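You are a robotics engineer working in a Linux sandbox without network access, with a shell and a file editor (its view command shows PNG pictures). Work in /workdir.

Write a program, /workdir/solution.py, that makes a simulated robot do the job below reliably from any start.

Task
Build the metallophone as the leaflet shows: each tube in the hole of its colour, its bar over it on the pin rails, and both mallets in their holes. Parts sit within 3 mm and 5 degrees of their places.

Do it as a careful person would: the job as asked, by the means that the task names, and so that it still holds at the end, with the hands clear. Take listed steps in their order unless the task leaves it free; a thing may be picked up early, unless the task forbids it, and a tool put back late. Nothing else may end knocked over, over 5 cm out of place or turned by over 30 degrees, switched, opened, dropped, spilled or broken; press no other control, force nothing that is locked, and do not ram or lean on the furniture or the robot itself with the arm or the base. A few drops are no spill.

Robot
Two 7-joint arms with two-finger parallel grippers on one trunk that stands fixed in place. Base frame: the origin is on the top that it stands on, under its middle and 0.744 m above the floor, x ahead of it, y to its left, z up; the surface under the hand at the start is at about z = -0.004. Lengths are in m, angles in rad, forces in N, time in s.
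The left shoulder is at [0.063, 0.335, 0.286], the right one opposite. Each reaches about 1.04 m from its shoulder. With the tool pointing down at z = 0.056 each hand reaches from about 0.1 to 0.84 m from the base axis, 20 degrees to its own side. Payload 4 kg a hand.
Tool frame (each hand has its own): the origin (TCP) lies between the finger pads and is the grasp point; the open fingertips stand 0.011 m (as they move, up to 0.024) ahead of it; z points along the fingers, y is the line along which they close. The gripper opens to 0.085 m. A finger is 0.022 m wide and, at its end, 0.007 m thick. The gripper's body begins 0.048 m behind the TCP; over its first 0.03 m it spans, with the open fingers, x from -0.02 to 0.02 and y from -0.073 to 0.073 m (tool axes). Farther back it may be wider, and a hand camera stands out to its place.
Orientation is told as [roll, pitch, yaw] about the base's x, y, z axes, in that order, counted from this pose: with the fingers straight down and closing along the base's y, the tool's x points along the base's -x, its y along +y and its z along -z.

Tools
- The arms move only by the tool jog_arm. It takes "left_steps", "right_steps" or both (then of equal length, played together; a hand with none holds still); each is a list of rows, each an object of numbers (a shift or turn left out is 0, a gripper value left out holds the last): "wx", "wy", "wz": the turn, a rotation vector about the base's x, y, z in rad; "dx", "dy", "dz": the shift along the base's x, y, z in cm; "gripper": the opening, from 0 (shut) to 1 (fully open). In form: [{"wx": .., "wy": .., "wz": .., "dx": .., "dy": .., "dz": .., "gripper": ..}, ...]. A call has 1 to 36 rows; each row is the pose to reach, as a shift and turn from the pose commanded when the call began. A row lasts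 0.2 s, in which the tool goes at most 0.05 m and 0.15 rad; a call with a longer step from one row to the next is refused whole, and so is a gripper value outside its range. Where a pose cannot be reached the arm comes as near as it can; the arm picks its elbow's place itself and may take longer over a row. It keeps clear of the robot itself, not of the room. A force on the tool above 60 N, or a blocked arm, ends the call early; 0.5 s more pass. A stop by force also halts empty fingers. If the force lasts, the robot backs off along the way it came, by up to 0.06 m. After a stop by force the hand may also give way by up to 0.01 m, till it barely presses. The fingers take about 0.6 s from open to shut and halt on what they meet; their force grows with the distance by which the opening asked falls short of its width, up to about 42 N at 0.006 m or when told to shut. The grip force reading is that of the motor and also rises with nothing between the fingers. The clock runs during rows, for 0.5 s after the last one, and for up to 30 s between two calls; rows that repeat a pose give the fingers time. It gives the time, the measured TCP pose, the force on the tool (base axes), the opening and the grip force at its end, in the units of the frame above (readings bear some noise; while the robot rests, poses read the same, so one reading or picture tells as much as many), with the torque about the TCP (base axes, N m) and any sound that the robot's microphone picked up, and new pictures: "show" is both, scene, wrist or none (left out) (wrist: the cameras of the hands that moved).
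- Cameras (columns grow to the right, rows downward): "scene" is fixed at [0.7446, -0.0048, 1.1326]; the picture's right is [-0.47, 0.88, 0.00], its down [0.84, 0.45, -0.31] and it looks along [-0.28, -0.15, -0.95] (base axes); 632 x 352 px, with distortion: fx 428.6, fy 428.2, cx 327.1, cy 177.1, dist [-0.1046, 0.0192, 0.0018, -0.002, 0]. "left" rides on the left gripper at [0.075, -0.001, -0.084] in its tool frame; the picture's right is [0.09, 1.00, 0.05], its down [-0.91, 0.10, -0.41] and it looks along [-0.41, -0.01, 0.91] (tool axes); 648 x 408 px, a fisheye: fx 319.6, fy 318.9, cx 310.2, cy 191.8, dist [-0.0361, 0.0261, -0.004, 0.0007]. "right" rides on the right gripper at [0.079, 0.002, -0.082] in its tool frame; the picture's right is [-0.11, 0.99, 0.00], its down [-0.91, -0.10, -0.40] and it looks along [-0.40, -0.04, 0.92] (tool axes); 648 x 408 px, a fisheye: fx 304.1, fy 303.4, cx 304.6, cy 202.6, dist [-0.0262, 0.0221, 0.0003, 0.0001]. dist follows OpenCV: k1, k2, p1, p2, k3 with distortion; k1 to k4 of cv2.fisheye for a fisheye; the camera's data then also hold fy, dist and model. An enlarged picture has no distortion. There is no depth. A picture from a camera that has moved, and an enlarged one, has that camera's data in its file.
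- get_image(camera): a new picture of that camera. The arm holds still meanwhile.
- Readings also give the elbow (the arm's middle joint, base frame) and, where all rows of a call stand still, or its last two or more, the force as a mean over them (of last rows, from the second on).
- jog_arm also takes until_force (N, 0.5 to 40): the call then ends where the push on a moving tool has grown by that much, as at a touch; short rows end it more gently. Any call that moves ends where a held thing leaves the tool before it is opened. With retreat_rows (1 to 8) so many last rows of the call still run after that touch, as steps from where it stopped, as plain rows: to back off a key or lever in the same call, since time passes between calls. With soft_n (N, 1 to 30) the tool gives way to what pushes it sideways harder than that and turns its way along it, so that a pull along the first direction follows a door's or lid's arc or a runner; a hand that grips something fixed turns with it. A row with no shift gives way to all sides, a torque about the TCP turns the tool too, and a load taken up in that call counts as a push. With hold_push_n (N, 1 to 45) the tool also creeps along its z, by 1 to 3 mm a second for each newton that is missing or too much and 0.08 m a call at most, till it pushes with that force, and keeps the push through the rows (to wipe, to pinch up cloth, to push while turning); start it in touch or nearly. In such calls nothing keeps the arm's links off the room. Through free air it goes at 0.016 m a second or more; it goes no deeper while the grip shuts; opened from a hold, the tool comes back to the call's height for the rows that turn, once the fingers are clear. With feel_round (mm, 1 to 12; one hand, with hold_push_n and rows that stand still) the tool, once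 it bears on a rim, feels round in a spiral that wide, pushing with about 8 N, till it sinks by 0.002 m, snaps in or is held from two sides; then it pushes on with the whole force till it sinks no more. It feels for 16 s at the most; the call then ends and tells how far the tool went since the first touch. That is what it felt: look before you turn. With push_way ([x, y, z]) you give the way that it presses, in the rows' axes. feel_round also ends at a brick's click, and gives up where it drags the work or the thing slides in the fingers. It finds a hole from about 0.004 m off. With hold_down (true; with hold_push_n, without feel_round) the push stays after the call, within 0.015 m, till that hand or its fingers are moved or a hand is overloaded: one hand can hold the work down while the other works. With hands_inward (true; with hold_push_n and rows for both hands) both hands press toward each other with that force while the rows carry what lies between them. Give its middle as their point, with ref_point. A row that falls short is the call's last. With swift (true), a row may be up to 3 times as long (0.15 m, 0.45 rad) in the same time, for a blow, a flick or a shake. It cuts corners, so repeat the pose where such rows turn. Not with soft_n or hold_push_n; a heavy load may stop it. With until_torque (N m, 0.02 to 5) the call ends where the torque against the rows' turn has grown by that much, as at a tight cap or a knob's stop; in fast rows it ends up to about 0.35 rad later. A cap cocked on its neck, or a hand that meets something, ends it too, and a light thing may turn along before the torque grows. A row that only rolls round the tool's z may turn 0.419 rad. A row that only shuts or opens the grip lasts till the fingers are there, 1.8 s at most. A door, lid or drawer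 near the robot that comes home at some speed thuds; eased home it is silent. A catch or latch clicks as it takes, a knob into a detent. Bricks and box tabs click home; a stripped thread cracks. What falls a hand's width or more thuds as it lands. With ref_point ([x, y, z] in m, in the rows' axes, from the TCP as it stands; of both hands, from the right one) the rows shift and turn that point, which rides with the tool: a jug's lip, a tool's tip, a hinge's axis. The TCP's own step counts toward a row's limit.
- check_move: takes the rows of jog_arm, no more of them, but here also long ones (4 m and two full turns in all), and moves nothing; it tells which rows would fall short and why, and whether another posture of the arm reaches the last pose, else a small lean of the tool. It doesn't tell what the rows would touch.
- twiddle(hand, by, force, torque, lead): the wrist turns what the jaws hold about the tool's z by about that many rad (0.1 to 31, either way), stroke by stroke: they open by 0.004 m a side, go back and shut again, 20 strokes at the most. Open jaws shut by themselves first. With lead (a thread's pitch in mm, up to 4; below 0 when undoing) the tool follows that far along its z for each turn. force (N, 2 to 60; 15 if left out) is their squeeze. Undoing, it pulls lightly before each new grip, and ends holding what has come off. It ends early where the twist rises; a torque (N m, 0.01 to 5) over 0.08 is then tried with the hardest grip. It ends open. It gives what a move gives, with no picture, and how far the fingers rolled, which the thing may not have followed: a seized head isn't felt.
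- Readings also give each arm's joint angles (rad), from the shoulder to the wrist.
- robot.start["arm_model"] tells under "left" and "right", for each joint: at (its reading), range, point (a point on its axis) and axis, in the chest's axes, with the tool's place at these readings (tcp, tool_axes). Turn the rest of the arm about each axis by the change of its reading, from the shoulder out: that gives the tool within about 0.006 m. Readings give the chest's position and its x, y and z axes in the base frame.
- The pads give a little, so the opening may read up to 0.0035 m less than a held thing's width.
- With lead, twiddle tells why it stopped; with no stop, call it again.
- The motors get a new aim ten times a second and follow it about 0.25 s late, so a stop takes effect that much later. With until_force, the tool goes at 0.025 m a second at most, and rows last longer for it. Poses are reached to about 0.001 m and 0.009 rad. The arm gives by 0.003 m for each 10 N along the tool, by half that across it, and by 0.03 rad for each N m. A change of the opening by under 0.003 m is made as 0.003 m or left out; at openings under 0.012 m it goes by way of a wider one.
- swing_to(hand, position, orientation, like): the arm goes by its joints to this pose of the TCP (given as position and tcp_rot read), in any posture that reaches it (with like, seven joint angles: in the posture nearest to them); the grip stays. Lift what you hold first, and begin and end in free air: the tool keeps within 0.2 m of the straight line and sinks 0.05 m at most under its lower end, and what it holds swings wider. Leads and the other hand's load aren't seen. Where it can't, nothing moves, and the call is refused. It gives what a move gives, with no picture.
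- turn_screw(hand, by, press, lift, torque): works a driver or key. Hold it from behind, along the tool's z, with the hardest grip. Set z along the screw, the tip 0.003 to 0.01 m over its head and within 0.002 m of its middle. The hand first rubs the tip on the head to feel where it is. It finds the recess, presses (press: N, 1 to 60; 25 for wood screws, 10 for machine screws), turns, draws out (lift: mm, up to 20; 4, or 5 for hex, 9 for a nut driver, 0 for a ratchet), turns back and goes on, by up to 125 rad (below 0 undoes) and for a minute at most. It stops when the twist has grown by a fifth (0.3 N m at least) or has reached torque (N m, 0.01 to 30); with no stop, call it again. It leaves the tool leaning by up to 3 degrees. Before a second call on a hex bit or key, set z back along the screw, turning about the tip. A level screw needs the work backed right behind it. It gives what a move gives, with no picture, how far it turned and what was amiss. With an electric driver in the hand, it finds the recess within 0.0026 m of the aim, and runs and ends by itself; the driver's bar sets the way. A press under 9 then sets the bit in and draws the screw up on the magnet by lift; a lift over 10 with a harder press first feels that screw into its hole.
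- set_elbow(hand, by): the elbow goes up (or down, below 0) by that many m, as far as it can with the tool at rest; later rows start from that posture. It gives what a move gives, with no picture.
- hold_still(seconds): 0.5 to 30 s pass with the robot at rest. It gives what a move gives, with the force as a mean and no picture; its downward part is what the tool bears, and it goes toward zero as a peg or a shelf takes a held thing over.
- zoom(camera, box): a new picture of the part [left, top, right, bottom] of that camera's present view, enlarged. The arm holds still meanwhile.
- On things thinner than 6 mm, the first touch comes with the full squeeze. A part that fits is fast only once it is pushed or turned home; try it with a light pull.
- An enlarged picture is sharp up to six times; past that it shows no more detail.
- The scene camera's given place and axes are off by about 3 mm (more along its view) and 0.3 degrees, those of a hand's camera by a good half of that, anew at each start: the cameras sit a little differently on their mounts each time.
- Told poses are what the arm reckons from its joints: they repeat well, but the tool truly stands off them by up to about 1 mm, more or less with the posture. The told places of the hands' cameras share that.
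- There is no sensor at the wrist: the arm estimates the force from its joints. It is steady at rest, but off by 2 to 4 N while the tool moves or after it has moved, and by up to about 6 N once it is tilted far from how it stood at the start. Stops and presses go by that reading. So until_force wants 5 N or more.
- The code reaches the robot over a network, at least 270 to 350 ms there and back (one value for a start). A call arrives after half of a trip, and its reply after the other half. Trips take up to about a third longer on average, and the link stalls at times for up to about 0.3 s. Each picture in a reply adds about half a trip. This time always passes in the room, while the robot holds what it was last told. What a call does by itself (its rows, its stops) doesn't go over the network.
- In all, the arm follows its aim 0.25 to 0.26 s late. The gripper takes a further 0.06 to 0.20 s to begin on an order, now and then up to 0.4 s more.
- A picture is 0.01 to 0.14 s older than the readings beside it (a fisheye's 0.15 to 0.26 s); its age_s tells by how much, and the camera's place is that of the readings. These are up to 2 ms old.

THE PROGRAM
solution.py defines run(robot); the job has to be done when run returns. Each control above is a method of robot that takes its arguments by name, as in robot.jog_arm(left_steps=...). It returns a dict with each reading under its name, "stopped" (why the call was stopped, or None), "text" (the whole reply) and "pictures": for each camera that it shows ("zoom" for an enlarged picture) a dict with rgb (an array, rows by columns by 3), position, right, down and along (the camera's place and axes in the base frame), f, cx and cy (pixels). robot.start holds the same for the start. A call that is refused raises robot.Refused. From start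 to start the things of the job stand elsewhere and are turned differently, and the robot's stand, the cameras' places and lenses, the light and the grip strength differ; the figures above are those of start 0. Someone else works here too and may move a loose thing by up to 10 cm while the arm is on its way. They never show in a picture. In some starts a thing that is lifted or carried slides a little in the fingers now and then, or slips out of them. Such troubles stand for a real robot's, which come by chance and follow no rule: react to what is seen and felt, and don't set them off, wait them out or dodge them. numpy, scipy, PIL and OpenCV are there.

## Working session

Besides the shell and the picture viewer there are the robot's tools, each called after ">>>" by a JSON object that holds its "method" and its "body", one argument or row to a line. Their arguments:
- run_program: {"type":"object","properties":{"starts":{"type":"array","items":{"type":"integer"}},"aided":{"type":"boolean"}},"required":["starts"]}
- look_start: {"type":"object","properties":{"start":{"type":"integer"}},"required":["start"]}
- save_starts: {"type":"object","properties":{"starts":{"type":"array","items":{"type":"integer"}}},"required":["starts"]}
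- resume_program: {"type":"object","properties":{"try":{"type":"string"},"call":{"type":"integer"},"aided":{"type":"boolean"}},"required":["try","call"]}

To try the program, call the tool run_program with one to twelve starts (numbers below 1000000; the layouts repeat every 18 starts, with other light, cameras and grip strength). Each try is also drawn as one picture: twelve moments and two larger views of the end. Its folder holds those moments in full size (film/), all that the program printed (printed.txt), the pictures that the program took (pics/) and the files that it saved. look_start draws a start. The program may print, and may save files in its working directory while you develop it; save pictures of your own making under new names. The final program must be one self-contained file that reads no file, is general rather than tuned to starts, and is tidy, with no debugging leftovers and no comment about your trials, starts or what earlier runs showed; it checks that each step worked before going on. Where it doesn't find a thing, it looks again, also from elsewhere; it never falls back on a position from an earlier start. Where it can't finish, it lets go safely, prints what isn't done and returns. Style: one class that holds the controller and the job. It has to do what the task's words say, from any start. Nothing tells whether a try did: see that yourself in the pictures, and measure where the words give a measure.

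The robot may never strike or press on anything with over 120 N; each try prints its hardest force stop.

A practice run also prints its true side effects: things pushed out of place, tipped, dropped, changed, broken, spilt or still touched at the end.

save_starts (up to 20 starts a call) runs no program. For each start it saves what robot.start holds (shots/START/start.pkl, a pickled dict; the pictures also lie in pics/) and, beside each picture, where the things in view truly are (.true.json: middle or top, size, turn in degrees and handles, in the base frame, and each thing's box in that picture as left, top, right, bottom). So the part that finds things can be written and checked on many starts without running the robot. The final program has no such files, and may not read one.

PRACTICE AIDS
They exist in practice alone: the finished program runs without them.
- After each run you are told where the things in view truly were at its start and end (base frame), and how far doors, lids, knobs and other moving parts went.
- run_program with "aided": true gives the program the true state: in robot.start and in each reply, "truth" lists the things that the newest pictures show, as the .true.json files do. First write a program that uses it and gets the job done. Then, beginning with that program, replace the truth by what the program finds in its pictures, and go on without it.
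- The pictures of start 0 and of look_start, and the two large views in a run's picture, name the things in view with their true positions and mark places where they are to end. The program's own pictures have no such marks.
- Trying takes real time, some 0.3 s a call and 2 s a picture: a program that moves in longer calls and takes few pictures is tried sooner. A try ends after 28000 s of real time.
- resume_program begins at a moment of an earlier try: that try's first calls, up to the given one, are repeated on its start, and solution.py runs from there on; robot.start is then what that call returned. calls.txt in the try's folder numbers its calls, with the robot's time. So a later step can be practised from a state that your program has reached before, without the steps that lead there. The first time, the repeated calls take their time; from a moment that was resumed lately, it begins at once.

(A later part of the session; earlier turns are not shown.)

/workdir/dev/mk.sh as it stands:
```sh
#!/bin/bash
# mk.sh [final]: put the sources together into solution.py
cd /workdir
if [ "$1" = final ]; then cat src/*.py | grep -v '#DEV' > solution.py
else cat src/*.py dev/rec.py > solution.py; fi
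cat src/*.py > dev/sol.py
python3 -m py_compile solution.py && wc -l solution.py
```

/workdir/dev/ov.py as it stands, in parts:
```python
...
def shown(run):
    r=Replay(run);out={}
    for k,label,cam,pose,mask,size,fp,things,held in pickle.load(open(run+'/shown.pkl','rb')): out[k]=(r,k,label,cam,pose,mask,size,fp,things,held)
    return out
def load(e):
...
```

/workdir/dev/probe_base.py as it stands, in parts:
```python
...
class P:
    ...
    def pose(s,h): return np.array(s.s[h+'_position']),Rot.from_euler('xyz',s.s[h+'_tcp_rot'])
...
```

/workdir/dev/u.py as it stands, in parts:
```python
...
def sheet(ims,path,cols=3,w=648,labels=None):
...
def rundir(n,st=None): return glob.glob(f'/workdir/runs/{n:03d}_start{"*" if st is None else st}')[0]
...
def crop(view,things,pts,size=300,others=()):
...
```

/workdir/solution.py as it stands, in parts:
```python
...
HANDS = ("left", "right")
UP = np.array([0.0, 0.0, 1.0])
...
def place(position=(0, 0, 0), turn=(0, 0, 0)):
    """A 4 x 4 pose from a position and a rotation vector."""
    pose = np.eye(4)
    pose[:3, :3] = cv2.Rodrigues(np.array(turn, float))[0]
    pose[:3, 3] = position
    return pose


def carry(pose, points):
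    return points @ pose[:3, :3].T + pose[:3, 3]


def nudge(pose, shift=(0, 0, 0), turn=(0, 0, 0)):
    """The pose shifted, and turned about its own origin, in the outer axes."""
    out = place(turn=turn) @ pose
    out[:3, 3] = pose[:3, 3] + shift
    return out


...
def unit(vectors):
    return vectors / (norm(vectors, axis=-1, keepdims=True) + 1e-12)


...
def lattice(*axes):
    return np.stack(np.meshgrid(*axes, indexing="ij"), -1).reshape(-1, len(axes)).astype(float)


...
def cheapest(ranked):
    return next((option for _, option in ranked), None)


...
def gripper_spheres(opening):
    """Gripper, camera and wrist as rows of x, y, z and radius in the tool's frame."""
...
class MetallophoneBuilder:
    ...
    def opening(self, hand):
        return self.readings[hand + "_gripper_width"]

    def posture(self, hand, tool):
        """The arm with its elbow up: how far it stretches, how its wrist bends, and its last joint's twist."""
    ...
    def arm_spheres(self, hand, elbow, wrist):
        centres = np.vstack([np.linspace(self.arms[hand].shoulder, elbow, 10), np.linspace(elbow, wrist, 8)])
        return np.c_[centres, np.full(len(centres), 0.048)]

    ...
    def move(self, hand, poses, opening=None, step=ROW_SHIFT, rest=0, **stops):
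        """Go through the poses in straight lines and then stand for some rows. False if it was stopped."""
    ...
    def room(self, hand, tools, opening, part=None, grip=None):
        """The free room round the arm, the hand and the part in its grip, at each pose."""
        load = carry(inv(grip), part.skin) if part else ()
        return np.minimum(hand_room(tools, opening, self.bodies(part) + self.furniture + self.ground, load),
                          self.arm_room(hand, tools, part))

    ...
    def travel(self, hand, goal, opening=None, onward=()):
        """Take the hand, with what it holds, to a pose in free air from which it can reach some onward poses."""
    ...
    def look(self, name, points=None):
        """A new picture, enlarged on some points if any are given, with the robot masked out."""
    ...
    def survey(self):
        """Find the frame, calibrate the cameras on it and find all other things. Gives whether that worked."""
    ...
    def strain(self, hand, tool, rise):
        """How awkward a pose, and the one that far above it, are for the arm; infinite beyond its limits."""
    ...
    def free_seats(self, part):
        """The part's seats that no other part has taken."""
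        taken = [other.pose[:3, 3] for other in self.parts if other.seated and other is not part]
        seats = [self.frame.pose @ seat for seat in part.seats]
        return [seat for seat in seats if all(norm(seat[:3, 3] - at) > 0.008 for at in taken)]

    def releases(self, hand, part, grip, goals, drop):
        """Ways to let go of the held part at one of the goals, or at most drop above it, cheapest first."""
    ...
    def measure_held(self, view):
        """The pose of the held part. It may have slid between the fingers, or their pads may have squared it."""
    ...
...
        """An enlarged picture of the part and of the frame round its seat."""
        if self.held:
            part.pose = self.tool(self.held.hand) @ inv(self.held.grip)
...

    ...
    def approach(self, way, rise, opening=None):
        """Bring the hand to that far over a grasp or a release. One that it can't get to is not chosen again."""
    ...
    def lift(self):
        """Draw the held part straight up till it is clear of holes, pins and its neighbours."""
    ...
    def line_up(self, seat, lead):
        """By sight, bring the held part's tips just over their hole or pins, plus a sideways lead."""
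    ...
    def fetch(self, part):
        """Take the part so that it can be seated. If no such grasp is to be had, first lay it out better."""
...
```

```bash
cd /workdir && cat src/i_work.py src/z_tail.py dev/rec.py dev/sum.sh dev/ed.py
```

```text
    # ------------------------------------------------------------ measuring from close by

    def measure_loose(self, view, part):
        """Correct the pose of a part that the hand stands over."""
        others, pose = self.bodies(part), part.pose
        _, pose = best_of([view], part.shape, pose, slides(0.005, 0.001), others, 0.0007)
        if not part.round:
            lengthwise = np.outer(spread(0.1, 0.001), np.r_[pose[:3, 0], 0, 0, 0])
            _, pose = best_of([view], part.shape, pose, lengthwise, others, 0.0007, 0.002)
        leaning = np.diag([0, 0, 0, 0.03, 0.03, 0]) * (part.kind == "mallet")
        poses = [fit([view], part.shape, guess, LEVEL + leaning, others) for guess in (part.pose, pose)]
        score, pose = max(((self.evidence([view], part, pose), pose) for pose in poses), key=first_item)
        self.note('pick', score, gap(part.pose, pose)); self.show(view, 'pick')#DEV
        part.pose = pose if score > 0.3 else None
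        require(part.pose is not None, "it is no longer where it was seen")

    def measure_lean(self, view, pose, tool):
        """How a held mallet leans between the fingers. The hand's camera hardly sees that; the fixed one helps."""
        part, frame = self.held.part, self.frame
        side = self.look_at_work("scene", part, inv(frame.pose) @ pose)
        seen = fit([side], frame.shape, frame.pose, STEADY * 2, self.bodies(frame), 0.004)
        side.pose = frame.pose @ inv(seen) @ side.pose
        views, others = [heightened(view), heightened(side)], self.bodies(part)
        angles = spread(0.35, 0.001)
        poses = [nudge(pose, turn=tool[:3, 1] * angle) for angle in angles]
        scores = shaft_end_scores(views[0], part.shape, poses, tool[:3, 1]) - abs(angles)
        s1 = scores.copy()#DEV
        scores += 2 * agreement(views[1:], part.shape.shank, poses, others, 0.001)
        best = fit(views[:1], part.shape.stub, poses[scores.argmax()], in_axes(tool, np.eye(6)[3:5] * 0.01), (), 0.0008, 0.0005)
        print('   lean %d %d %d' % (s1.argmax() - 350, (scores - s1).argmax() - 350, scores.argmax() - 350), s1.max().round(2), ((scores - s1).max() / 2).round(2), (gap(frame.pose, seen)[0] * 1000).round(1)); part.pose = best; self.show(side, 'side')#DEV
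        return best

    def measure_held(self, view):
        """The pose of the held part. It may have slid between the fingers, or their pads may have squared it."""
        def fitted(guess):
            pose = fit([view], part.shape, guess, in_axes(tool, IN_HAND), others, 0.002)
            shift, turn = gap(expected, pose)
            return agreement([view], part.shape, [pose], others)[0] - 6 * norm(shift) - 0.25 * norm(turn), pose

        part, others = self.held.part, self.bodies(self.held.part, built=[True])
        tool = view.told @ inv(self.cameras[view.camera].mount)
        expected = tool @ inv(self.held.grip)
        squaring = np.cross(expected[:3, 1], tool[:3, 1]) * np.sign(expected[:3, 1] @ tool[:3, 1]) * (not part.round)
        score, pose = max((fitted(nudge(expected, turn=squaring * share))
                           for share in np.linspace(0, 1, 1 + int(norm(squaring) / 0.07))), key=first_item)
        if score < 0.62:
            slid = [lattice(spread(0.015, 0.0015), [0], spread(0.015, 0.003), [0], pitch + spread(0.04, 0.02), [0])
                    for pitch in spread(0.3, 0.1)]
            guesses = [best_of([view], part.shape, pose, in_axes(tool, some), others, 0.0008)[1] for some in slid]
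            score, pose = max([(score, pose), *map(fitted, guesses)], key=first_item)
        if part.kind == "mallet":
            pose = self.measure_lean(view, pose, tool)
        self.note('held', score, [c @ tool[:3, :3] for c in gap(expected, pose)]); part.pose = pose; self.show(view, 'held')#DEV
        require(score > 0.25, "it does not show clearly in the fingers")
        part.pose = pose
        return inv(pose) @ tool

    def measure_frame(self, views):
        """Correct the frame's pose. Gives whether the pictures show it about where it was."""
        others = self.bodies(self.frame)
        pose = fit(views, self.frame.shape, self.frame.pose, STEADY, others, 0.003)
        score = agreement(views, self.frame.shape, [pose], others)[0]
        self.note('frame', score, gap(self.frame.pose, pose))#DEV
        if score > 0.4:
            self.shift_frame(pose)
        return score > 0.4

    def look_at_work(self, camera, part, seat):
        """An enlarged picture of the part and of the frame round its seat."""
        if self.held:
            part.pose = self.tool(self.held.hand) @ inv(self.held.grip)
        return self.look(camera, np.vstack([carry(part.pose, part.skin), carry(self.frame.pose, circle(0.06, (*seat[:2, 3], 0)))]))

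    def judge(self, views, part):
        """Measure a part that was put on the frame, and note whether it sits in its place."""
        pose = fit(views, part.shape, part.pose, ASKEW, self.bodies(part), 0.003)
        score, spots = self.evidence(views, part, pose), part.shape.tips * (not part.round)
        off = min(norm(carry(pose, spots) - carry(seat, spots)[::way], axis=1).max()
                  for seat in self.free_seats(part) for way in (1, -1))
        self.note('judge %s off %.1f' % (part.name, off * 1000), score, [c @ self.frame.pose[:3, :3] for c in gap(part.pose, pose)])#DEV
        part.seated = bool(score > 0.3 and off < 0.0026 and pose[2, 2] > np.cos(0.06))
        part.pose = pose
        return part.seated

    def inspect(self, parts):
        """Look at the frame from three sides, and give up as lost those of the parts that are not in place."""
        hand, views = self.hands_near(self.frame.pose[:3, 3])[0], []
        spots = np.vstack([carry(part.pose, part.skin) for part in parts])
        for twist in np.array([2.0, 0.0, -2.0]) * np.sign(self.twist(hand)):
            self.look_down_on(hand, spots.mean(0), twist)
            views.append(self.look(hand, np.vstack([spots, spots.mean(0) + circle(0.08)])))
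        if not self.measure_frame(views):
            self.look_around()
        for part in parts:
            if not self.judge(views, part):
                self.show(views[-1], 'inspect')#DEV
                part.pose = None

    # ------------------------------------------------------------ handling a part

    def check_grip(self):
        if self.opening(self.held.hand) < self.held.width / 2:
            self.held.part.pose = self.held = None
            raise Mishap("it slipped out of the fingers")

    def approach(self, way, rise, opening=None):
        """Bring the hand to that far over a grasp or a release. One that it can't get to is not chosen again."""
        self.park(HANDS[way.hand == "left"])
        arrived = self.travel(way.hand, nudge(way.tool, UP * rise), opening, [way.tool])
        if self.held:
            self.check_grip()
        if not arrived:
            self.unreached.append((way.hand, way.tool))
            if not self.held:
                self.park(way.hand)
            raise Mishap("the arm could not get there")

    def lift(self):
        """Draw the held part straight up till it is clear of holes, pins and its neighbours."""
        hand, part = self.held.hand, self.held.part
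        rises = np.arange(0.02, 0.14, 0.005)
        skin = carry(self.aim[hand] @ inv(self.held.grip), part.skin) + rises[:, None, None] * UP
        room = clearance(skin, 0, self.bodies(part) + self.furniture, 0.008).min(1)
        self.move(hand, [nudge(self.aim[hand], UP * rises[np.argmax(room > room.max() - 0.001)])], step=0.01)
        self.check_grip()

    def pick(self, part, grasp):
        hand, grip = grasp.hand, inv(part.pose) @ grasp.tool
        self.approach(grasp, HOVER, grasp.opening)
        self.measure_loose(self.look(hand, carry(part.pose, part.skin * 1.3)), part)
        tool = part.pose @ grip
        self.move(hand, [nudge(tool, UP * HOVER / 2), tool], until_force=TOUCH)
        arrived = norm(gap(tool, self.tool(hand))[0]) < 0.003
        if arrived:
            self.set_fingers(hand, 0)
        self.note('closed', (self.opening(hand) - part.shape.width) * 1000, gap(tool, self.tool(hand)))#DEV
        if not arrived or abs(self.opening(hand) - part.shape.width) > 0.005:
            self.set_fingers(hand, grasp.opening)
            self.move(hand, [nudge(tool, UP * HOVER)])
            self.unreached.append((hand, tool))
            part.pose = None
            raise Mishap("the fingers did not close on it")
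        self.held = Record(hand=hand, part=part, grip=inv(part.pose) @ self.tool(hand), width=self.opening(hand),
                           origin=part.pose, tries=0)
        self.lift()

    def line_up(self, seat, lead):
        """By sight, bring the held part's tips just over their hole or pins, plus a sideways lead."""
        def misses(tool):
            return carry(tool @ inv(self.held.grip), part.shape.tips) - carry(ready, part.shape.tips)

        hand, part = self.held.hand, self.held.part
        for turn in range(4):
            view = self.look_at_work(hand, part, seat)
            self.held.grip = self.measure_held(view)
            if not self.measure_frame([view]):
                self.move(hand, [self.within_reach(hand, nudge(self.aim[hand], UP * 0.08))])
                self.follow_frame([self.look(hand), self.look("scene")])
                raise Mishap("the frame is no longer where it was seen")
            ready = nudge(self.frame.pose @ seat, UP * (part.shape.entry + 0.003) + lead)
            wanted = ready @ self.held.grip
            if turn and (abs(misses(self.tool(hand))) < [0.0007, 0.0007, 0.002]).all():
                return
            require(norm(gap(self.tool(hand), wanted)[1]) < 0.1, "it has turned in the fingers")
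            for gain in (1, 0.6, 0.6, 0.6, 0.6, 0.6, 0.6):
                aim = nudge(self.aim[hand], *(gain * change for change in gap(self.tool(hand), wanted)))
                self.move(hand, [aim], step=0.004, rest=1, until_force=TOUCH)
                self.check_grip()
                print('   miss', (misses(self.tool(hand)) * 1000).round(1).tolist())#DEV
                if norm(misses(self.tool(hand))[:, :2], axis=1).max() < 0.0005:
                    break

    def lower(self, seat, drop):
        """Lower the lined-up part to drop over its seat, and see on the way that its tips have gone in."""
        hand, part = self.held.hand, self.held.part
        goal = self.frame.pose @ seat
        depth = gap(goal @ self.held.grip, self.tool(hand))[0][2] - drop
        end = nudge(self.aim[hand], -UP * depth)
        self.move(hand, [nudge(self.aim[hand], -UP * min(depth, 0.011))], step=0.004, until_force=TOUCH)
        self.check_grip()
        grip = self.measure_held(self.look_at_work(hand, part, seat))
        tips = carry(part.pose, part.shape.tips) - carry(goal, part.shape.tips)
        print('   entered', ((tips - UP * part.shape.entry) * 1000).round(1).tolist(), self.readings[hand + '_force'])#DEV
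        if tips[:, 2].max() > part.shape.entry - min(depth - 0.005, 0.0045) or norm(tips[:, :2], axis=1).max() > 0.005:
            self.held.grip = grip
            raise Mishap("it did not go in")
        self.move(hand, [end], step=0.004, until_force=TOUCH)
        self.check_grip()
        print('   short', round((self.tool(hand)[2, 3] - end[2, 3]) * 1000, 1), 'drop', drop, self.readings[hand + '_force'])#DEV
        require(self.tool(hand)[2, 3] < end[2, 3] + 0.006, "it stuck on the way down")

    def let_go(self):
        hand, self.held = self.held.hand, None
        self.set_fingers(hand, self.opening(hand) + 0.006)
        self.move(hand, [nudge(self.aim[hand], UP * 0.03)], step=0.015, rest=1)

    def deliver(self):
        """One try at seating the held part. Later tries aim a little to one side or another."""
        hand, part = self.held.hand, self.held.part
        self.held.tries += 1
        release = cheapest(self.releases(hand, part, self.held.grip, self.free_seats(part), part.shape.drop))
        require(release, "it cannot be seated as it is held")
        seat = inv(self.frame.pose) @ release.tool @ inv(self.held.grip)
        self.approach(release, part.shape.entry + 0.015)
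        try:
            self.line_up(seat, circle(0.0012, corners=5)[2 * self.held.tries % 5] * (self.held.tries > 2))
            self.lower(seat, release.drop)
        except Mishap:
            if self.held:
                self.lift()
            raise
        self.let_go()
        part.pose = self.frame.pose @ seat
        views = [self.look_at_work(hand, part, seat)]
        self.show(views[0], 'seated')#DEV
        if not (self.measure_frame(views) and self.judge(views, part)):
            self.inspect([part])
        require(part.seated, "it does not sit in its place")

    def put_down(self, goals):
        """Set the held part down at one of the poses on the table."""
        hand, part = self.held.hand, self.held.part
        release = cheapest(self.releases(hand, part, self.held.grip, goals, 0.004))
        require(release, "there is no place to set it down")
        self.approach(release, HOVER)
        self.move(hand, [nudge(release.tool, UP * release.drop)], step=0.005, until_force=TOUCH)
        part.pose = release.tool @ inv(self.held.grip)
        self.let_go()

    def fetch(self, part):
        """Take the part so that it can be seated. If no such grasp is to be had, first lay it out better."""
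        if part.pose is None:
            self.look_around()
            require(part.pose is not None, "it is nowhere to be seen")
        grasp = cheapest(self.plans(part, self.free_seats(part), part.shape.drop))
        print(part.name, grasp and grasp.hand, self.readings['clock'], len(self.robot.log))#DEV
        if grasp:
            self.pick(part, grasp)
        else:
            grasp, spot = self.relay(part)
            self.pick(part, grasp)
            self.put_down([spot])

    # ------------------------------------------------------------ the job

    def install(self, part):
        """Work on one part till it sits in its place or the tries are used up. The hands end empty."""
        self.unreached = []
        for steps_left in reversed(range(24)):
            try:
                if self.held and (self.held.tries >= 7 or steps_left < 3):
                    self.put_down([self.held.origin, *self.free_spots(part)[:6]])
                elif self.held:
                    self.deliver()
                elif part.seated or steps_left < 5 or part.searches >= 4:
                    return
                else:
                    part.searches += part.pose is None
                    self.fetch(part)
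            except Mishap as mishap:
                print(f"{part.name}: {mishap}")
                print('  !! mishap at', len(self.robot.log))#DEV
        if self.held:
            self.move(self.held.hand, [nudge(self.aim[self.held.hand], -UP * 0.4)], step=0.005, until_force=TOUCH / 2)
            self.let_go()
            part.pose = None

    def build(self):
        if not (self.survey() or self.survey()):
            print("Not done: the frame was not found, so nothing was built.")
            return
        for _, step in groupby(self.parts, lambda part: part.kind):
            step = list(step)
            for _ in range(3):
                for part in step:
                    self.install(part)
                seated = [part for part in step if part.seated]
                if seated:
                    self.inspect(seated)
                if all(part.seated for part in seated):
                    break
        for hand in HANDS:
            self.park(hand)
        missing = [part.name for part in self.parts if not part.seated]
        print("Not done: " + ", ".join(missing) if missing else "The metallophone is built.")




def run(robot):
    MetallophoneBuilder(robot).build()

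# ---- development recorder
import pickle as _pickle, time as _time, traceback as _tb
np.set_printoptions(precision=4, suppress=True, linewidth=200)
_run = run
class _Rec:
    def __init__(s, robot):
        s.shown = []; s._r = robot; s.start = robot.start; s.Refused = robot.Refused; s.log = [('start', {}, s._strip(robot.start), 0)]
    def _strip(s, r):
        r = dict(r); r['pictures'] = {c: {k: v for k, v in p.items() if k != 'rgb'} for c, p in r.get('pictures', {}).items()}
        return r
    def __getattr__(s, name):
        def call(**kw):
            t = _time.time()
            try: r = getattr(s._r, name)(**kw)
            except s.Refused as e:
                s.log.append((name, kw, str(e), 0)); print('  !! refused', len(s.log)-1, name, e); raise
            s.log.append((name, kw, s._strip(r), _time.time() - t))
            if r['stopped']: print('  !! stopped', len(s.log)-1, r['stopped'][:150])
            for line in r['text'].split('\n'):
                if name != 'check_move' and ('reach' in line or 'sound' in line or 'heard' in line): print('  !!', len(s.log)-1, line[:200])
            return r
        return call
def run(robot):
    rec = _Rec(robot); t = _time.time(); c = _time.process_time()
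    try: _run(rec)
    except Exception: print('CRASH', _tb.format_exc())
    finally:
        _pickle.dump(rec.log, open('log.pkl', 'wb')); _pickle.dump(rec.shown, open('shown.pkl', 'wb'))
        print('real %.0f cpu %.0f calls %d' % (_time.time() - t, _time.process_time() - c, len(rec.log)))
        print(' ' * 2500)
def _note(self, what, score, change):
    print('   %s %.2f %s %s' % (what, score, (change[0] * 1000).round(1).tolist(), (change[1] * 1000).round().astype(int).tolist()))
def _show(self, view, label):
    things = {p.name: (p.pose, p.seated) for p in self.parts}
    self.robot.shown.append((view.call, label, view.camera, view.pose, np.packbits(view.mask), self.size, self.frame.pose, things, self.held.part.name if self.held else None))
MetallophoneBuilder.note, MetallophoneBuilder.show = _note, _show
#!/bin/bash
# sum.sh RUN [width]: the notable lines of each try
for d in /workdir/runs/$(printf %03d $1)_*; do echo "== ${d##*_}"; grep -E '!!|^[a-z]+ [a-z]+: |CRASH|Error|File "|Not done|is built|^real' $d/printed.txt | grep -v 'mishap at' | cut -c1-${2:-130} | head -${3:-25}; done
def sub(f,*pairs):
    s=open('/workdir/src/'+f).read()
    for a,b in zip(pairs[::2],pairs[1::2]):
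        assert s.count(a)==1,(f,a,s.count(a))
        s=s.replace(a,b)
    open('/workdir/src/'+f,'w').write(s)
import re,glob
def redef(text,after=None):
    """replace (or add after another) each def in text"""
    ind=re.match(r'\n*( *)',text).group(1)
    for chunk in re.split(r'\n+(?=%sdef )'%ind,text.strip('\n')):
        name=re.match(r' *def (\w+)',chunk).group(1)
        def find(n):
            for f in sorted(glob.glob('/workdir/src/*.py')):
                s=open(f).read();m=re.search(r'^%sdef %s\(.*\n(?:\n*%s .*\n)+'%(ind,n,ind),s,re.M)
                if m: return f,s,m
        r=find(name)
        if r: f,s,m=r; s=s[:m.start()]+chunk+'\n'+s[m.end():]
        else: f,s,m=find(after); s=s[:m.end()]+('\n' if ind else '\n\n')+chunk+'\n'+s[m.end():]
        open(f,'w').write(s); after=name
def undef(name,ind='    '):
    for f in glob.glob('/workdir/src/*.py'):
        s=open(f).read();open(f,'w').write(re.sub(r'^%sdef %s\(.*\n(?:\n*%s .*\n)+\n*'%(ind,name,ind),'',s,flags=re.M))
```

```bash
cd /workdir && cat dev/u.py dev/ov.py dev/t15.py dev/t16.py dev/t17.py dev/jl.py; ls runs; cat dev/probe_base.py | head -60; diff <(cat src/*.py dev/rec.py) solution.py | head -90
```

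```text
import json,glob,pickle,numpy as np,cv2
def truth(i):
    T={}
    for c in ['scene','left','right']:
        for t in json.load(open(f'/workdir/shots/{i}/pics/000_{c}.true.json'))['things']: T[t['name']]=t
    return T
def start(i): return pickle.load(open(f'/workdir/shots/{i}/start.pkl','rb'))
def loadpic(path):
    p=json.load(open(path[:-4]+'.json')); p['rgb']=cv2.imread(path)[:,:,::-1].copy(); return p
def ray(p,uv):
    uv=np.array(uv,float).reshape(-1,1,2)
    K=np.array([[p['f'],0,p['cx']],[0,p.get('fy',p['f']),p['cy']],[0,0,1]])
    m=p.get('model')
    if m=='fisheye': n=cv2.fisheye.undistortPoints(uv,K,np.array(p['dist'],float))
    else: n=cv2.undistortPoints(uv,K,np.array(p.get('dist',[0,0,0,0,0]),float))
    n=n.reshape(-1,2); R=np.array([p['right'],p['down'],p['along']],float)
    d=np.c_[n,np.ones(len(n))]@R
    return d/np.linalg.norm(d,axis=1)[:,None]
def onz(p,uv,z):
    d=ray(p,uv); o=np.array(p['position']); return o+d*((z-o[2])/d[:,2])[:,None]
def tri(obs):
    A=np.zeros((3,3));b=np.zeros(3)
    for p,uv in obs:
        d=ray(p,uv)[0];M=np.eye(3)-np.outer(d,d);A+=M;b+=M@np.array(p['position'])
    return np.linalg.solve(A,b)
def sheet(ims,path,cols=3,w=648,labels=None):
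    out=[]
    for k,im in enumerate(ims):
        im=np.ascontiguousarray(im)
        if im.ndim==2: im=np.dstack([im]*3)
        im=cv2.resize(im,(w,int(round(im.shape[0]*w/im.shape[1]))),interpolation=cv2.INTER_AREA if w<im.shape[1] else cv2.INTER_CUBIC)
        if labels is not None: cv2.putText(im,str(labels[k]),(4,16),0,0.55,(255,255,255),1)
        out.append(im)
    rows=[]
    for i in range(0,len(out),cols):
        r=out[i:i+cols];h=max(x.shape[0] for x in r)
        r=[np.pad(x,((0,h-x.shape[0]),(0,0),(0,0))) for x in r]+[np.zeros((h,w,3),np.uint8)]*(cols-len(r))
        rows.append(np.hstack(r))
    cv2.imwrite(path,np.vstack(rows)[:,:,::-1])
class Done(Exception): pass
class Replay:
    class Refused(Exception): pass
    def __init__(s,run):
        s.dir=run; s.log=pickle.load(open(run+'/log.pkl','rb')); s.at=0
        fs=sorted([f for f in glob.glob(run+'/pics/*.png') if '/000_' not in f],key=lambda f:int(f.split('/')[-1].split('_')[0]))
        s.files={}; k=0
        for i,e in enumerate(s.log):
            if i and isinstance(e[2],dict):
                for c in e[2]['pictures']: s.files[i,c]=fs[k]; k+=1
        for c in s.log[0][2]['pictures']: s.files[0,c]=f'{run}/pics/000_{c}.png'
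        s.start=s.reply(0)
    def reply(s,i):
        r=dict(s.log[i][2]); r['pictures']={c:dict(p,rgb=cv2.imread(s.files[i,c])[:,:,::-1].copy()) for c,p in r['pictures'].items()}
        return r
    def __getattr__(s,name):
        def call(**kw):
            s.at+=1
            if s.at>=len(s.log): raise Done('end of log')
            if s.log[s.at][0]!=name: raise Done(f'diverged at {s.at}: {name} vs {s.log[s.at][0]}')
            if isinstance(s.log[s.at][2],str): raise s.Refused(s.log[s.at][2])
            return s.reply(s.at)
        return call
SURVEYS={int(d.split('start')[-1]):d for d in glob.glob('/workdir/runs/00[56]_*')}
SURVEYS=dict(sorted(SURVEYS.items()))
def rundir(n,st=None): return glob.glob(f'/workdir/runs/{n:03d}_start{"*" if st is None else st}')[0]
np.set_printoptions(precision=4,suppress=True,linewidth=200)
def draw(view,things,scale=1,others=()):
    import sol
    im=np.clip(view.rgb*1.3*(0.5+0.5*view.mask[...,None]),0,255).astype(np.uint8)
    if scale!=1: im=cv2.resize(im,None,fx=scale,fy=scale,interpolation=cv2.INTER_CUBIC)
    for shape,pose in things:
        if pose is None: continue
        d=np.linalg.norm(pose[:3,3]-view.pose[:3,3])/view.focal[0]/scale
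        p,_=sol.outline(view,shape,pose,others,d*3.5)
        for q in (sol.project(view,sol.carry(pose,p))+.5)*scale-.5:
            x,y=int(round(q[0])),int(round(q[1]))
            if 0<=x<im.shape[1] and 0<=y<im.shape[0]: im[y,x]=(0,255,255)
    return im
def old_survey(i):
    """builder + views from the first survey runs"""
    import sol
    r=Replay(SURVEYS[i]); b=sol.MetallophoneBuilder(r); wide=[];close=[]
    for k,e in enumerate(r.log):
        if k==0 or isinstance(e[2],str): continue
        if e[0] in('get_image','zoom'):
            r.at=k-1
            v=b.look(e[1]['camera'],None if e[0]=='get_image' else np.array([[.4,0,0]]))
            (wide if e[0]=='get_image' else close).append(v)
        else: b.readings.update(e[2])
    return b,wide[0],wide[1:],close
def calibrated(i):
    b,scene,wide,close=old_survey(i)
    b.size,b.frame,b.table,err=pickle.load(open(f'/workdir/dev/cal{i}.pkl','rb'))
    import sol
    b.frame.shape=sol.frame_shape(b.size)
    for n in err: b.cameras[n].error=err[n]
    for v in wide+close+[scene]: b.corrected(v)
    return b,scene,wide,close
def true_pose(t,size):
    import sol
    if 'tube' in t['name']:
        n=list(sol.COLOURS).index(t['name'].split()[0])
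        return sol.place(np.add(t['centre'],[0,0,(sol.TUBE_LENGTHS[n]-sol.COLLAR_HEIGHT)/2*size]))
    return sol.place(t['centre'],[0,0,np.radians(t['yaw']+90)])
def crop(view,things,pts,size=300,others=()):
    import sol
    px=sol.project(view,pts)
    if px.min()<-900: return None
    lo,hi=px.min(0),px.max(0);c=(lo+hi)/2;r=max((hi-lo).max()/2*1.15,8)
    if not(0<c[0]<view.rgb.shape[1] and 0<c[1]<view.rgb.shape[0]): return None
    k=size/(2*r);M=np.array([[k,0,size/2-k*c[0]],[0,k,size/2-k*c[1]]])
    im=cv2.warpAffine(np.clip(view.rgb*1.4*(0.6+0.4*view.mask[...,None]),0,255).astype(np.uint8),M,(size,size),flags=cv2.INTER_CUBIC)
    for shape,pose in things:
        d=np.linalg.norm(pose[:3,3]-view.pose[:3,3])/view.focal[0]/k
        p,_=sol.outline(view,shape,pose,others,d*4)
        for q in sol.project(view,sol.carry(pose,p))*k+M[:,2]:
            x,y=int(round(q[0])),int(round(q[1]))
            if 0<=x<size and 0<=y<size: im[y,x]=(0,255,255)
    return im
import sys
from u import *
from sol import *
def shown(run):
    r=Replay(run);out={}
    for k,label,cam,pose,mask,size,fp,things,held in pickle.load(open(run+'/shown.pkl','rb')): out[k]=(r,k,label,cam,pose,mask,size,fp,things,held)
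    return out
def load(e):
    r,k,label,cam,pose,mask,size,fp,things,held=e
    v=make_view(list(r.reply(k)['pictures'].values())[0],cam);v.pose=pose;v.mask=np.unpackbits(mask)[:v.mask.size].reshape(v.mask.shape)
    b=MetallophoneBuilder(Record(start=r.start));b.size=size;b.frame=Record(shape=frame_shape(size),pose=fp);b.parts=make_parts(size);b.table=fp[2,3]-FRAME_HEIGHT*size
    for e in r.log[:k]:
        if isinstance(e[2],dict): b.readings.update(e[2])
    for p in b.parts: p.pose,p.seated=things[p.name]
    v.balance=np.array([1.2,1.25,1.4],np.float32);b.P={p.name:p for p in b.parts}
    return b,v,f'{k} {label} {held or ""}'
if __name__=='__main__':
    S=shown(rundir(int(sys.argv[1]),int(sys.argv[2])))
    if len(sys.argv)==3: print([(k,e[2][0]) for k,e in S.items()]);exit()
    ims=[];labs=[]
    for k in map(int,sys.argv[3].split(',')):
        b,v,l=load(S[min(j for j in S if j>=k)]);im=draw(v,[])
        for t in [b.frame]+b.parts:
            if t.pose is not None:
                o=draw(v,[(t.shape,t.pose)],others=b.bodies(t));m=(o==(0,255,255)).all(2);im[m]=o[m]
        ims.append(im);labs.append(l)
    sheet(ims,'../v/s.png',int(sys.argv[4]) if len(sys.argv)>4 else 2,int(sys.argv[5]) if len(sys.argv)>5 else 648,labs)
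from ov import *
ims=[];labs=[]
for st in map(int,sys.argv[2].split(',')):
    S=shown(rundir(int(sys.argv[1]),st));n={}
    for k,e in S.items():
        if e[2]=='held' and 'mallet' in e[-1]:
            n[e[-1]]=n.get(e[-1],0)+1
            if n[e[-1]]>int(sys.argv[3]): continue
            b,v,l=load(e);p=b.P[e[-1]]
            ims.append(crop(v,[(p.shape,p.pose)],carry(p.pose,p.shape.tips)+circle(.014),160));labs.append(f'{st} {k} {e[-1][0]}')
sheet(ims,'../v/s.png',10,160,labs)
from ov import *
D=[]
for st in (0,1,5,9):
    S=shown(rundir(10,st));ks=sorted(S)
    for a,c in zip(ks,ks[1:]):
        if c==a+2 and S[a][2]=='held' and S[c][2]=='held':
            r=S[a][0];h=S[a][3];rows=r.log[a+1][1][h+'_steps']
            if abs(rows[-1]['dx'])>1e-9 or rows[-1]['dz']>-.5: continue
            T=[tool_pose(r.log[j][2][h+'_position'],r.log[j][2][h+'_tcp_rot']) for j in (a-1,a+1)]
            q=[np.array(r.log[j][2][h+'_joint angles']) for j in (a-1,a+1)]
            s,t=gap(*T);rad=unit((T[0][:3,3]-[.06,.33 if h=='left' else -.33,0])*[1,1,0]);tan=np.cross(UP,rad)
            d=s+np.cross(t,-.2*UP);f=r.log[a+1][2][h+'_force'][2]
            if f<2.5: D.append([s@rad,s@tan,d@rad,d@tan,t@rad,t@tan])
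            name=S[a][-1]
            if 'mallet' in name:
                b,v,l=load(S[a]);p=b.P[name];tip=carry(p.pose,p.shape.tips)[0]
                hole=min((carry(b.frame.pose@se,p.shape.tips+UP*p.shape.entry)[0] for se in p.seats),key=lambda x:norm(x-tip))
                m=(tip-hole);m2=m+d
                e=carry(S[c][8][name][0],p.shape.tips)[0]-hole
                nx=r.log[c+1];ok=nx[1][h+'_steps'][-1]['dz']<-5 and (r.log[c+1][2][h+'_position'][2]-T[1][2,3])<-.05
                print(st,a,name[0],(m@T[0][:3,:3]*1000).round(1),(m2@T[0][:3,:3]*1000).round(1),(e@T[0][:3,:3]*1000).round(1)[:2],f,'IN %.1f'%((r.log[c+1][2][h+'_position'][2]-T[0][2,3]+m[2]+p.shape.entry)*1000)+str(r.log[c+1][2][h+'_force'][2]) if ok else '')
D=np.array(D)*1000;print(len(D),D.mean(0),D.std(0))
from ov import *
from multiprocessing import Pool
def one(st):
    S=shown(rundir(int(sys.argv[1]),st));out=[]
    for k,e in S.items():
        if e[2]=='held' and 'mallet' in e[-1]:
            b,v,l=load(e);p=b.P[e[-1]];tool=b.tool(v.camera)
            q=find_tip(v,p.shape,p.pose,tool);a,s=find_tip.dbg;j=s.argmax();m=s[j]-s[abs(a-a[j])>.006].max()
            tip=carry(q,p.shape.tips)
            out.append((m,s[j],st,k,(tip[0,2]-b.frame.pose[2,3])*1000,carry(inv(tool),tip)[0]*1000,crop(v,[(p.shape,q)],tip+circle(.018),130)))
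    return out
O=sum(Pool(2).map(one,map(int,sys.argv[2].split(','))),[])
pickle.dump(O,open('/tmp/tips.pkl','wb'))
print(len(O),np.percentile([o[0] for o in O],[5,25,50]),np.percentile([o[1] for o in O],[5,25,50]))
O=sorted([o for o in O if o[4]>0 and o[-1] is not None],key=lambda o:o[0])[:36]
sheet([o[-1] for o in O],'../v/s.png',12,130,['%d %d %.2f'%(o[2],o[3],o[0]) for o in O])
import sys
from u import *
from sol import *
L=pickle.load(open(rundir(int(sys.argv[1]),int(sys.argv[2]))+'/log.pkl','rb'))
b=MetallophoneBuilder(Record(start=start(0)));last=None
for k,e in enumerate(L):
    if k==0 or (e[0] in('jog_arm','set_elbow','swing_to') and isinstance(e[2],dict) and int(sys.argv[4])<=k<=int(sys.argv[5])):
        h=e[1].get('hand') or (list(e[1]) or [sys.argv[3]])[0].split('_')[0]
        if h==sys.argv[3]:
            b.readings.update(e[2]);p=b.posture(h,b.tool(h));q=np.array(e[2][h+'_joint angles'])
            if last is None or abs(q-last).max()>.25: print(k,e[0][:3],q.round(2),b.tool(h)[:3,3].round(2),round(norm(p.elbow-e[2][h+'_elbow']),3),round(p.twist,2))
            last=q
002_start0
003_start0
004_start0
005_start0
006_start11
006_start13
006_start17
006_start2
006_start3
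006_start4
006_start7
006_start8
006_start9
008_start4
008_start9
009_start0
009_start9
010_start0
010_start1
010_start5
010_start9
011_start0
011_start2
011_start5
012_start0
012_start17
012_start5
import pickle, time, numpy as np, cv2
from scipy.spatial.transform import Rotation as Rot
np.set_printoptions(precision=4,suppress=True,linewidth=200)
def project(p,X):
    X=np.atleast_2d(X); c=(X-p['position'])@np.array([p['right'],p['down'],p['along']]).T
    r=np.hypot(c[:,0],c[:,1])+1e-12
    if p.get('model')=='fisheye':
        t=np.arctan2(r,c[:,2]);k=p['dist'];g=t*(1+k[0]*t**2+k[1]*t**4+k[2]*t**6+k[3]*t**8)/r
    else:
        q=(r/c[:,2])**2;k=p.get('dist',[0,0]);g=(1+k[0]*q+k[1]*q*q)/c[:,2]
    return np.c_[p['f']*c[:,0]*g+p['cx'],p.get('fy',p['f'])*c[:,1]*g+p['cy']]
class P:
    def __init__(s,robot):
        s.r=robot; s.s=dict(robot.start); s.log=[]; s.pic=dict(robot.start['pictures'])
    def pose(s,h): return np.array(s.s[h+'_position']),Rot.from_euler('xyz',s.s[h+'_tcp_rot'])
    def rows(s,h,pos,yaw,pitch=0,grip=None,step=0.045,way=None):
        p0,R0=s.pose(h); e0=np.array(s.s[h+'_tcp_rot']); e1=np.array([0,np.radians(pitch),np.radians(yaw)])
        d=e1-e0; d[2]=(d[2]+np.pi)%(2*np.pi)-np.pi
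        if way and d[2]*way<0: d[2]+=way*2*np.pi
        n=int(max(np.linalg.norm(np.array(pos)-p0)/step,np.linalg.norm(d)/0.14))+1
        out=[]
        for i in range(1,n+1):
            w=(Rot.from_euler('xyz',e0+d*i/n)*R0.inv()).as_rotvec(); t=(np.array(pos)-p0)*100*i/n
            row=dict(zip(['wx','wy','wz','dx','dy','dz'],map(float,np.r_[w,t])))
            if grip is not None: row['gripper']=grip
            out.append(row)
        return out
    def go(s,h,pos,yaw,pitch=0,grip=None,step=0.045,way=None,**kw):
        rows=s.rows(h,pos,yaw,pitch,grip,step,way); t=time.time();c=s.s['clock']
        r=s.r.jog_arm(**{h+'_steps':rows},**kw); s.s.update(r)
        p,R=s.pose(h)
        print('go',h,np.array(pos),yaw,pitch,'n',len(rows),'err',(p-pos)*1000,np.degrees(r[h+'_tcp_rot']),'q',r[h+'_joint angles'],'el',r[h+'_elbow'],'F',r[h+'_force'],'w',r[h+'_gripper_width'],r[h+'_grip_force'],r['stopped'],'sim %.1f real %.1f'%(r['clock']-c,time.time()-t))
        return r
    def img(s,c,tag=''):
        t=time.time();r=s.r.get_image(camera=c); p=r['pictures'][c]; s.pic[c]=p
        s.log.append(dict(tag=tag,cam=c,pic=p,truth=r.get('truth'),state={k:v for k,v in s.s.items() if k not in('pictures','truth')}));print('img',len(s.log)-1,c,tag,'%.1f'%(time.time()-t));return p
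    def zoom(s,c,X,half,tag=''):
        u,v=project(s.pic[c],X)[0];H,W=s.pic[c]['rgb'].shape[:2]
        u=min(max(u,half),W-half);v=min(max(v,half),H-half)
        return s.zbox(c,[int(u-half),int(v-half),int(u+half),int(v+half)],tag)
    def zbox(s,c,box,tag=''):
        t=time.time();r=s.r.zoom(camera=c,box=box);p=r['pictures']['zoom']
        s.log.append(dict(tag=tag,cam=c,pic=p,truth=r.get('truth'),state={k:v for k,v in s.s.items() if k not in('pictures','truth')}));print('zoom',len(s.log)-1,c,tag,box,p['rgb'].shape,p['f'],p['cx'],p['cy'],'%.1f'%(time.time()-t));return p
    def save(s): pickle.dump(s.log,open('log.pkl','wb'))
1580a1581,1607
> def run(robot):
>     import pickle
>     b=MetallophoneBuilder(robot); b.survey()
>     rng=np.random.default_rng(int(robot.start['left_position'][0]*1e4))
>     part=b.parts[-1]; b.fetch(part); h=b.held.hand; out=[]
>     for trial in range(21):
>         rel=cheapest(b.releases(h,part,b.held.grip,b.free_seats(part)[trial//11:][:1],.012))
>         seat=inv(b.frame.pose)@rel.tool@inv(b.held.grip)
>         b.approach(rel,part.shape.entry+.02)
>         lead=np.r_[rng.uniform(-.0012,.0012,2),0]
>         try: b.line_up(seat,lead)
>         except Mishap as m: print(m); continue
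>         a=len(robot.log)-1; mode=trial%3; A=b.aim[h]; T0=b.tool(h)
>         m=carry(T0@inv(b.held.grip),part.shape.tips)[0]-carry(b.frame.pose@seat,part.shape.tips)[0]-UP*part.shape.entry
>         if mode==0: b.move(h,[nudge(A,-UP*.009)],step=.004,until_force=14)
>         elif mode==1: b.move(h,[nudge(A,-UP*.009)],step=.0005,until_force=14)
>         else:
>             t=np.linspace(0,1,35)[1:]; r=.0013*np.minimum(1,np.minimum(t*6,(1-t)*5))
>             b.move(h,[nudge(A,[r_*np.cos(t_*25),r_*np.sin(t_*25),-np.interp(t_,[0,.12,.85,1],[0,.0025,.0055,.009])]) for r_,t_ in zip(r,t)],until_force=14)
>         f=b.readings[h+'_force']; T1=b.tool(h)
>         m1=carry(T1@inv(b.held.grip),part.shape.tips)[0]-carry(b.frame.pose@seat,part.shape.tips)[0]-UP*part.shape.entry
>         g=b.measure_held(b.look_at_work(h,part,seat))
>         e=carry(part.pose,part.shape.tips)[0]-carry(b.frame.pose@seat,part.shape.tips)[0]-UP*part.shape.entry
>         print('TRIAL',a,mode,*[(x@T0[:3,:3]*1000).round(1) for x in (m,m1,e)],f[2])
>         if norm(e[:2])>.004: b.held.grip=g
>         b.lift()
> 
```

View /workdir/start0/pics/000_scene.png

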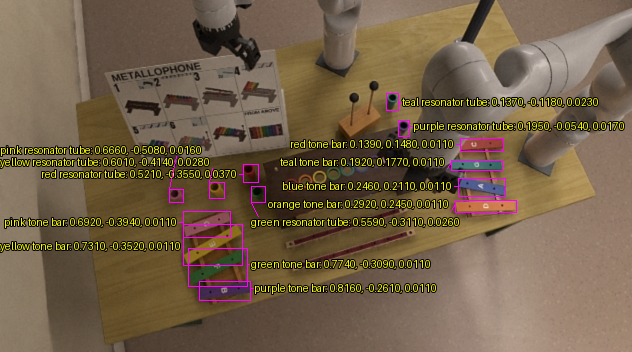

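```bash
cd /workdir && cat > dev/p_obs.py <<'EOF'

def observer(b, h, tip):
    o=HANDS[h=='left']; T=b.tool(h)
    own=np.vstack([b.arm_spheres(h,np.array(b.readings[h+'_elbow']),b.posture(h,T).wrist),np.c_[carry(T,gripper_spheres(.03)[:,:3]),gripper_spheres(.03)[:,3]]])
    opts=[]
    for az,el,d,roll in product(np.arange(0,6.28,.2),(.25,.4,.55,.7),(.16,.22,.3,.4),(0,np.pi,1.57,-1.57)):
        out=np.array([np.cos(az)*np.cos(el),np.sin(az)*np.cos(el),np.sin(el)])
        cam=place(tip+d*out); r=unit(np.cross(-out,UP)); cam[:3,:3]=np.c_[r,np.cross(-out,r),-out]
        tool=cam@place(turn=(0,0,roll))@place(turn=(-.2,0,0))@inv(b.cameras[o].mount)
        s=b.strain(o,tool,0.0)
        if s==np.inf: continue
        p=b.posture(o,tool); g=gripper_spheres(.085)
        S=np.vstack([b.arm_spheres(o,p.elbow,p.wrist),np.c_[carry(tool,g[:,:3]),g[:,3]]])
        free=(norm(S[:,None,:3]-own[:,:3],axis=2)-S[:,3:]-own[:,3]).min()
        if free<.06 or b.room(o,[tool],.085)[0]<.025: continue
        opts.append((s*.3+el*2+d*4+2*abs(out@T[:3,0]),tool,(az,el,d,roll,out@T[:3,0])))
    for c,tool,info in sorted(opts,key=first_item)[:12]:
        if b.travel(o,tool,.085): print('observer',info); return o
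def _run(robot):
    b=MetallophoneBuilder(robot); b.survey()
    part=b.parts[-1]; b.fetch(part); h=b.held.hand
    for trial,lx in enumerate((0,-.0012,.001,-.0022,-.0032)):
        if not trial:
            rel=cheapest(b.releases(h,part,b.held.grip,b.free_seats(part),.012))
            seat=inv(b.frame.pose)@rel.tool@inv(b.held.grip)
            b.approach(rel,part.shape.entry+.02)
            hole=carry(b.frame.pose@seat,part.shape.tips)[0]+UP*part.shape.entry
            o=observer(b,h,hole)
            if not o: return
            b.held.grip=b.measure_held(b.look_at_work(h,part,seat))
            b.show(b.look(o,hole+UP*.015+lattice(*[[-.015,.015]]*3)),'obs')
            b.show(b.look(o,carry(part.pose,part.skin)),'obs')
        try: b.line_up(seat,lx*b.tool(h)[:3,0])
        except Mishap as m: print(m); continue
        A=b.aim[h]
        for dz in (0,.003,.005,.007,.009,.011):
            if dz: b.move(h,[nudge(A,-UP*dz)],step=.004,until_force=14)
            part.pose=b.tool(h)@inv(b.held.grip)
            m=carry(part.pose,part.shape.tips)[0]-carry(b.frame.pose@seat,part.shape.tips)[0]-UP*part.shape.entry
            b.show(b.look(o,hole+lattice(*[[-.012,.012]]*3)),'obs')
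            print('STEP',len(robot.log)-1,trial,dz,(m@A[:3,:3]*1000).round(1),b.readings[h+'_force'],b.readings[h+'_torque'],b.opening(h))
        b.lift()
EOF
dev/mk.sh && cat dev/p_obs.py >> solution.py
```

```text
1616 solution.py
```

>>> {"method": "run_program", "body": {
  "starts": [0,17]
}}

```text
start 0: the program ran to its end; ended at 184 s after 96 calls; force stops 1, the hardest at 71 N; side effects: wg mallet1 is still touched; picture: runs/013_start0/film.png
truly, at the start (base frame, m): red resonator tube middle [0.521, -0.355, 0.037], turned 132.0 degrees; red tone bar middle [0.139, 0.148, 0.011], turned -147.0 degrees; orange resonator tube middle [0.072, 0.057, 0.032], turned 102.0 degrees; orange tone bar middle [0.292, 0.245, 0.011], turned -150.0 degrees; yellow resonator tube middle [0.601, -0.414, 0.028], turned 108.0 degrees; yellow tone bar middle [0.731, -0.352, 0.011], turned -120.0 degrees; green resonator tube middle [0.559, -0.311, 0.026], turned 99.0 degrees; green tone bar middle [0.774, -0.309, 0.011], turned 55.0 degrees; teal resonator tube middle [0.137, -0.118, 0.023], turned 106.0 degrees; teal tone bar middle [0.192, 0.177, 0.011], turned -153.0 degrees; blue resonator tube middle [0.142, 0.019, 0.02], turned 104.0 degrees; blue tone bar middle [0.246, 0.211, 0.011], turned -163.0 degrees; purple resonator tube middle [0.195, -0.054, 0.017], turned 119.0 degrees; purple tone bar middle [0.816, -0.261, 0.011], turned 36.0 degrees; pink resonator tube middle [0.666, -0.508, 0.016], turned 125.0 degrees; pink tone bar middle [0.692, -0.394, 0.011], turned 49.0 degrees
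truly, at the end (base frame, m): red resonator tube middle [0.521, -0.355, 0.037], turned 132.0 degrees; red tone bar middle [0.139, 0.148, 0.011], turned -147.0 degrees; orange resonator tube middle [0.072, 0.057, 0.032], turned 102.0 degrees; orange tone bar middle [0.292, 0.245, 0.011], turned -150.0 degrees; yellow resonator tube middle [0.601, -0.414, 0.028], turned 108.0 degrees; yellow tone bar middle [0.731, -0.352, 0.011], turned -120.0 degrees; green resonator tube middle [0.559, -0.311, 0.026], turned 99.0 degrees; green tone bar middle [0.774, -0.309, 0.011], turned 55.0 degrees; teal resonator tube middle [0.137, -0.118, 0.023], turned 106.0 degrees; teal tone bar middle [0.192, 0.177, 0.011], turned -153.0 degrees; blue resonator tube middle [0.142, 0.019, 0.02], turned 104.0 degrees; blue tone bar middle [0.246, 0.211, 0.011], turned -163.0 degrees; purple resonator tube middle [0.195, -0.054, 0.017], turned 119.0 degrees; purple tone bar middle [0.816, -0.261, 0.011], turned 36.0 degrees; pink resonator tube middle [0.666, -0.508, 0.016], turned 125.0 degrees; pink tone bar middle [0.692, -0.394, 0.011], turned 49.0 degrees

start 17: the program ran to its end; ended at 186 s after 93 calls; force stops 0; side effects: wg mallet1 is still touched; picture: runs/013_start17/film.png
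truly, at the start (base frame, m): red resonator tube middle [0.796, -0.375, 0.033], turned 147.0 degrees; red tone bar middle [0.315, 0.228, 0.011], turned 65.0 degrees; orange resonator tube middle [0.7, -0.36, 0.029], turned 167.0 degrees; orange tone bar middle [0.772, -0.229, 0.011], turned 39.0 degrees; yellow resonator tube middle [0.191, 0.038, 0.025], turned 128.0 degrees; yellow tone bar middle [0.251, 0.078, 0.011], turned 56.0 degrees; green resonator tube middle [0.361, 0.05, 0.023], turned 150.0 degrees; green tone bar middle [0.269, 0.123, 0.011], turned -120.0 degrees; teal resonator tube middle [0.2, -0.099, 0.021], turned 138.0 degrees; teal tone bar middle [0.815, -0.202, 0.011], turned -135.0 degrees; blue resonator tube middle [0.66, -0.293, 0.018], turned 136.0 degrees; blue tone bar middle [0.861, -0.171, 0.011], turned -142.0 degrees; purple resonator tube middle [0.76, -0.423, 0.015], turned 161.0 degrees; purple tone bar middle [0.292, 0.177, 0.011], turned 61.0 degrees; pink resonator tube middle [0.13, -0.033, 0.014], turned 142.0 degrees; pink tone bar middle [0.722, -0.268, 0.011], turned -136.0 degrees
truly, at the end (base frame, m): red resonator tube middle [0.796, -0.375, 0.033], turned 147.0 degrees; red tone bar middle [0.315, 0.228, 0.011], turned 65.0 degrees; orange resonator tube middle [0.7, -0.36, 0.029], turned 167.0 degrees; orange tone bar middle [0.772, -0.229, 0.011], turned 39.0 degrees; yellow resonator tube middle [0.191, 0.038, 0.025], turned 128.0 degrees; yellow tone bar middle [0.251, 0.078, 0.011], turned 56.0 degrees; green resonator tube middle [0.361, 0.05, 0.023], turned 150.0 degrees; green tone bar middle [0.269, 0.123, 0.011], turned -120.0 degrees; teal resonator tube middle [0.2, -0.099, 0.021], turned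 138.0 degrees; teal tone bar middle [0.815, -0.202, 0.011], turned -135.0 degrees; blue resonator tube middle [0.66, -0.293, 0.018], turned 136.0 degrees; blue tone bar middle [0.861, -0.171, 0.011], turned -142.0 degrees; purple resonator tube middle [0.76, -0.423, 0.015], turned 161.0 degrees; purple tone bar middle [0.292, 0.177, 0.011], turned 61.0 degrees; pink resonator tube middle [0.13, -0.033, 0.014], turned 142.0 degrees; pink tone bar middle [0.722, -0.268, 0.011], turned -136.0 degrees
```

```bash
cd /workdir && for s in 0 17; do grep -E 'STEP|observer|!!|CRASH|Error' runs/013_start$s/printed.txt | cut -c1-170; done; cat > dev/t18.py <<'EOF'
from ov import *
ims=[];labs=[]
for st in map(int,sys.argv[2].split(',')):
    S=shown(rundir(int(sys.argv[1]),st))
    for k,e in S.items():
        if e[2]=='obs':
            b,v,l=load(e);p=b.P[e[-1]]
            ims.append(crop(v,[(p.shape,p.pose)],carry(p.pose,p.shape.tips)+lattice(*[[-.008,.008]]*3),200));labs.append(f'{st} {k}')
sheet(ims,'../v/s.png',8,200,labs)
EOF
cd dev && python3 t18.py 13 17
```

```text
   !! check left hand would fall short: row 13, 14, 15, 16, 17, 18, 19, 20, 21, 22, 23, 24, 25 (row 13: joint 6, 7 at its end (1 is at the shoulder); short by 0.013 m and
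   !! check left hand would fall short: row 14, 15, 16, 17, 18, 19, 20, 21, 22 (row 14: joint 6, 7 at its end (1 is at the shoulder); short by 0.013 m and 2.531 rad; anot
   !! check left hand would fall short: row 13, 14, 15, 16, 17, 18, 19, 20, 21, 22 (row 13: joint 6, 7 at its end (1 is at the shoulder); short by 0.013 m and 2.601 rad; 
  !! stopped 79 stopped in row 29 (left hand): the force on the tool passed its limit at 71 N (the readings are from after the stop) (hand on the other arm); the comm
observer (np.float64(0.4), 0.25, 0.16, -1.57, np.float64(0.38115594565794897))
   !! check right hand would fall short: row 15, 16, 17, 18, 19, 20, 21, 22, 23, 24, 25, 26, 27, 28, 29, 30 (row 15: the arm would meet the other arm; short by 0.001 m an
  !! stopped 76 stopped in row 28 (left hand): the arm was blocked (hand on the other arm); the commanded pose is now the measured one
observer (np.float64(5.800000000000001), 0.25, 0.16, 3.141592653589793, np.float64(-0.21500500641943285))
```

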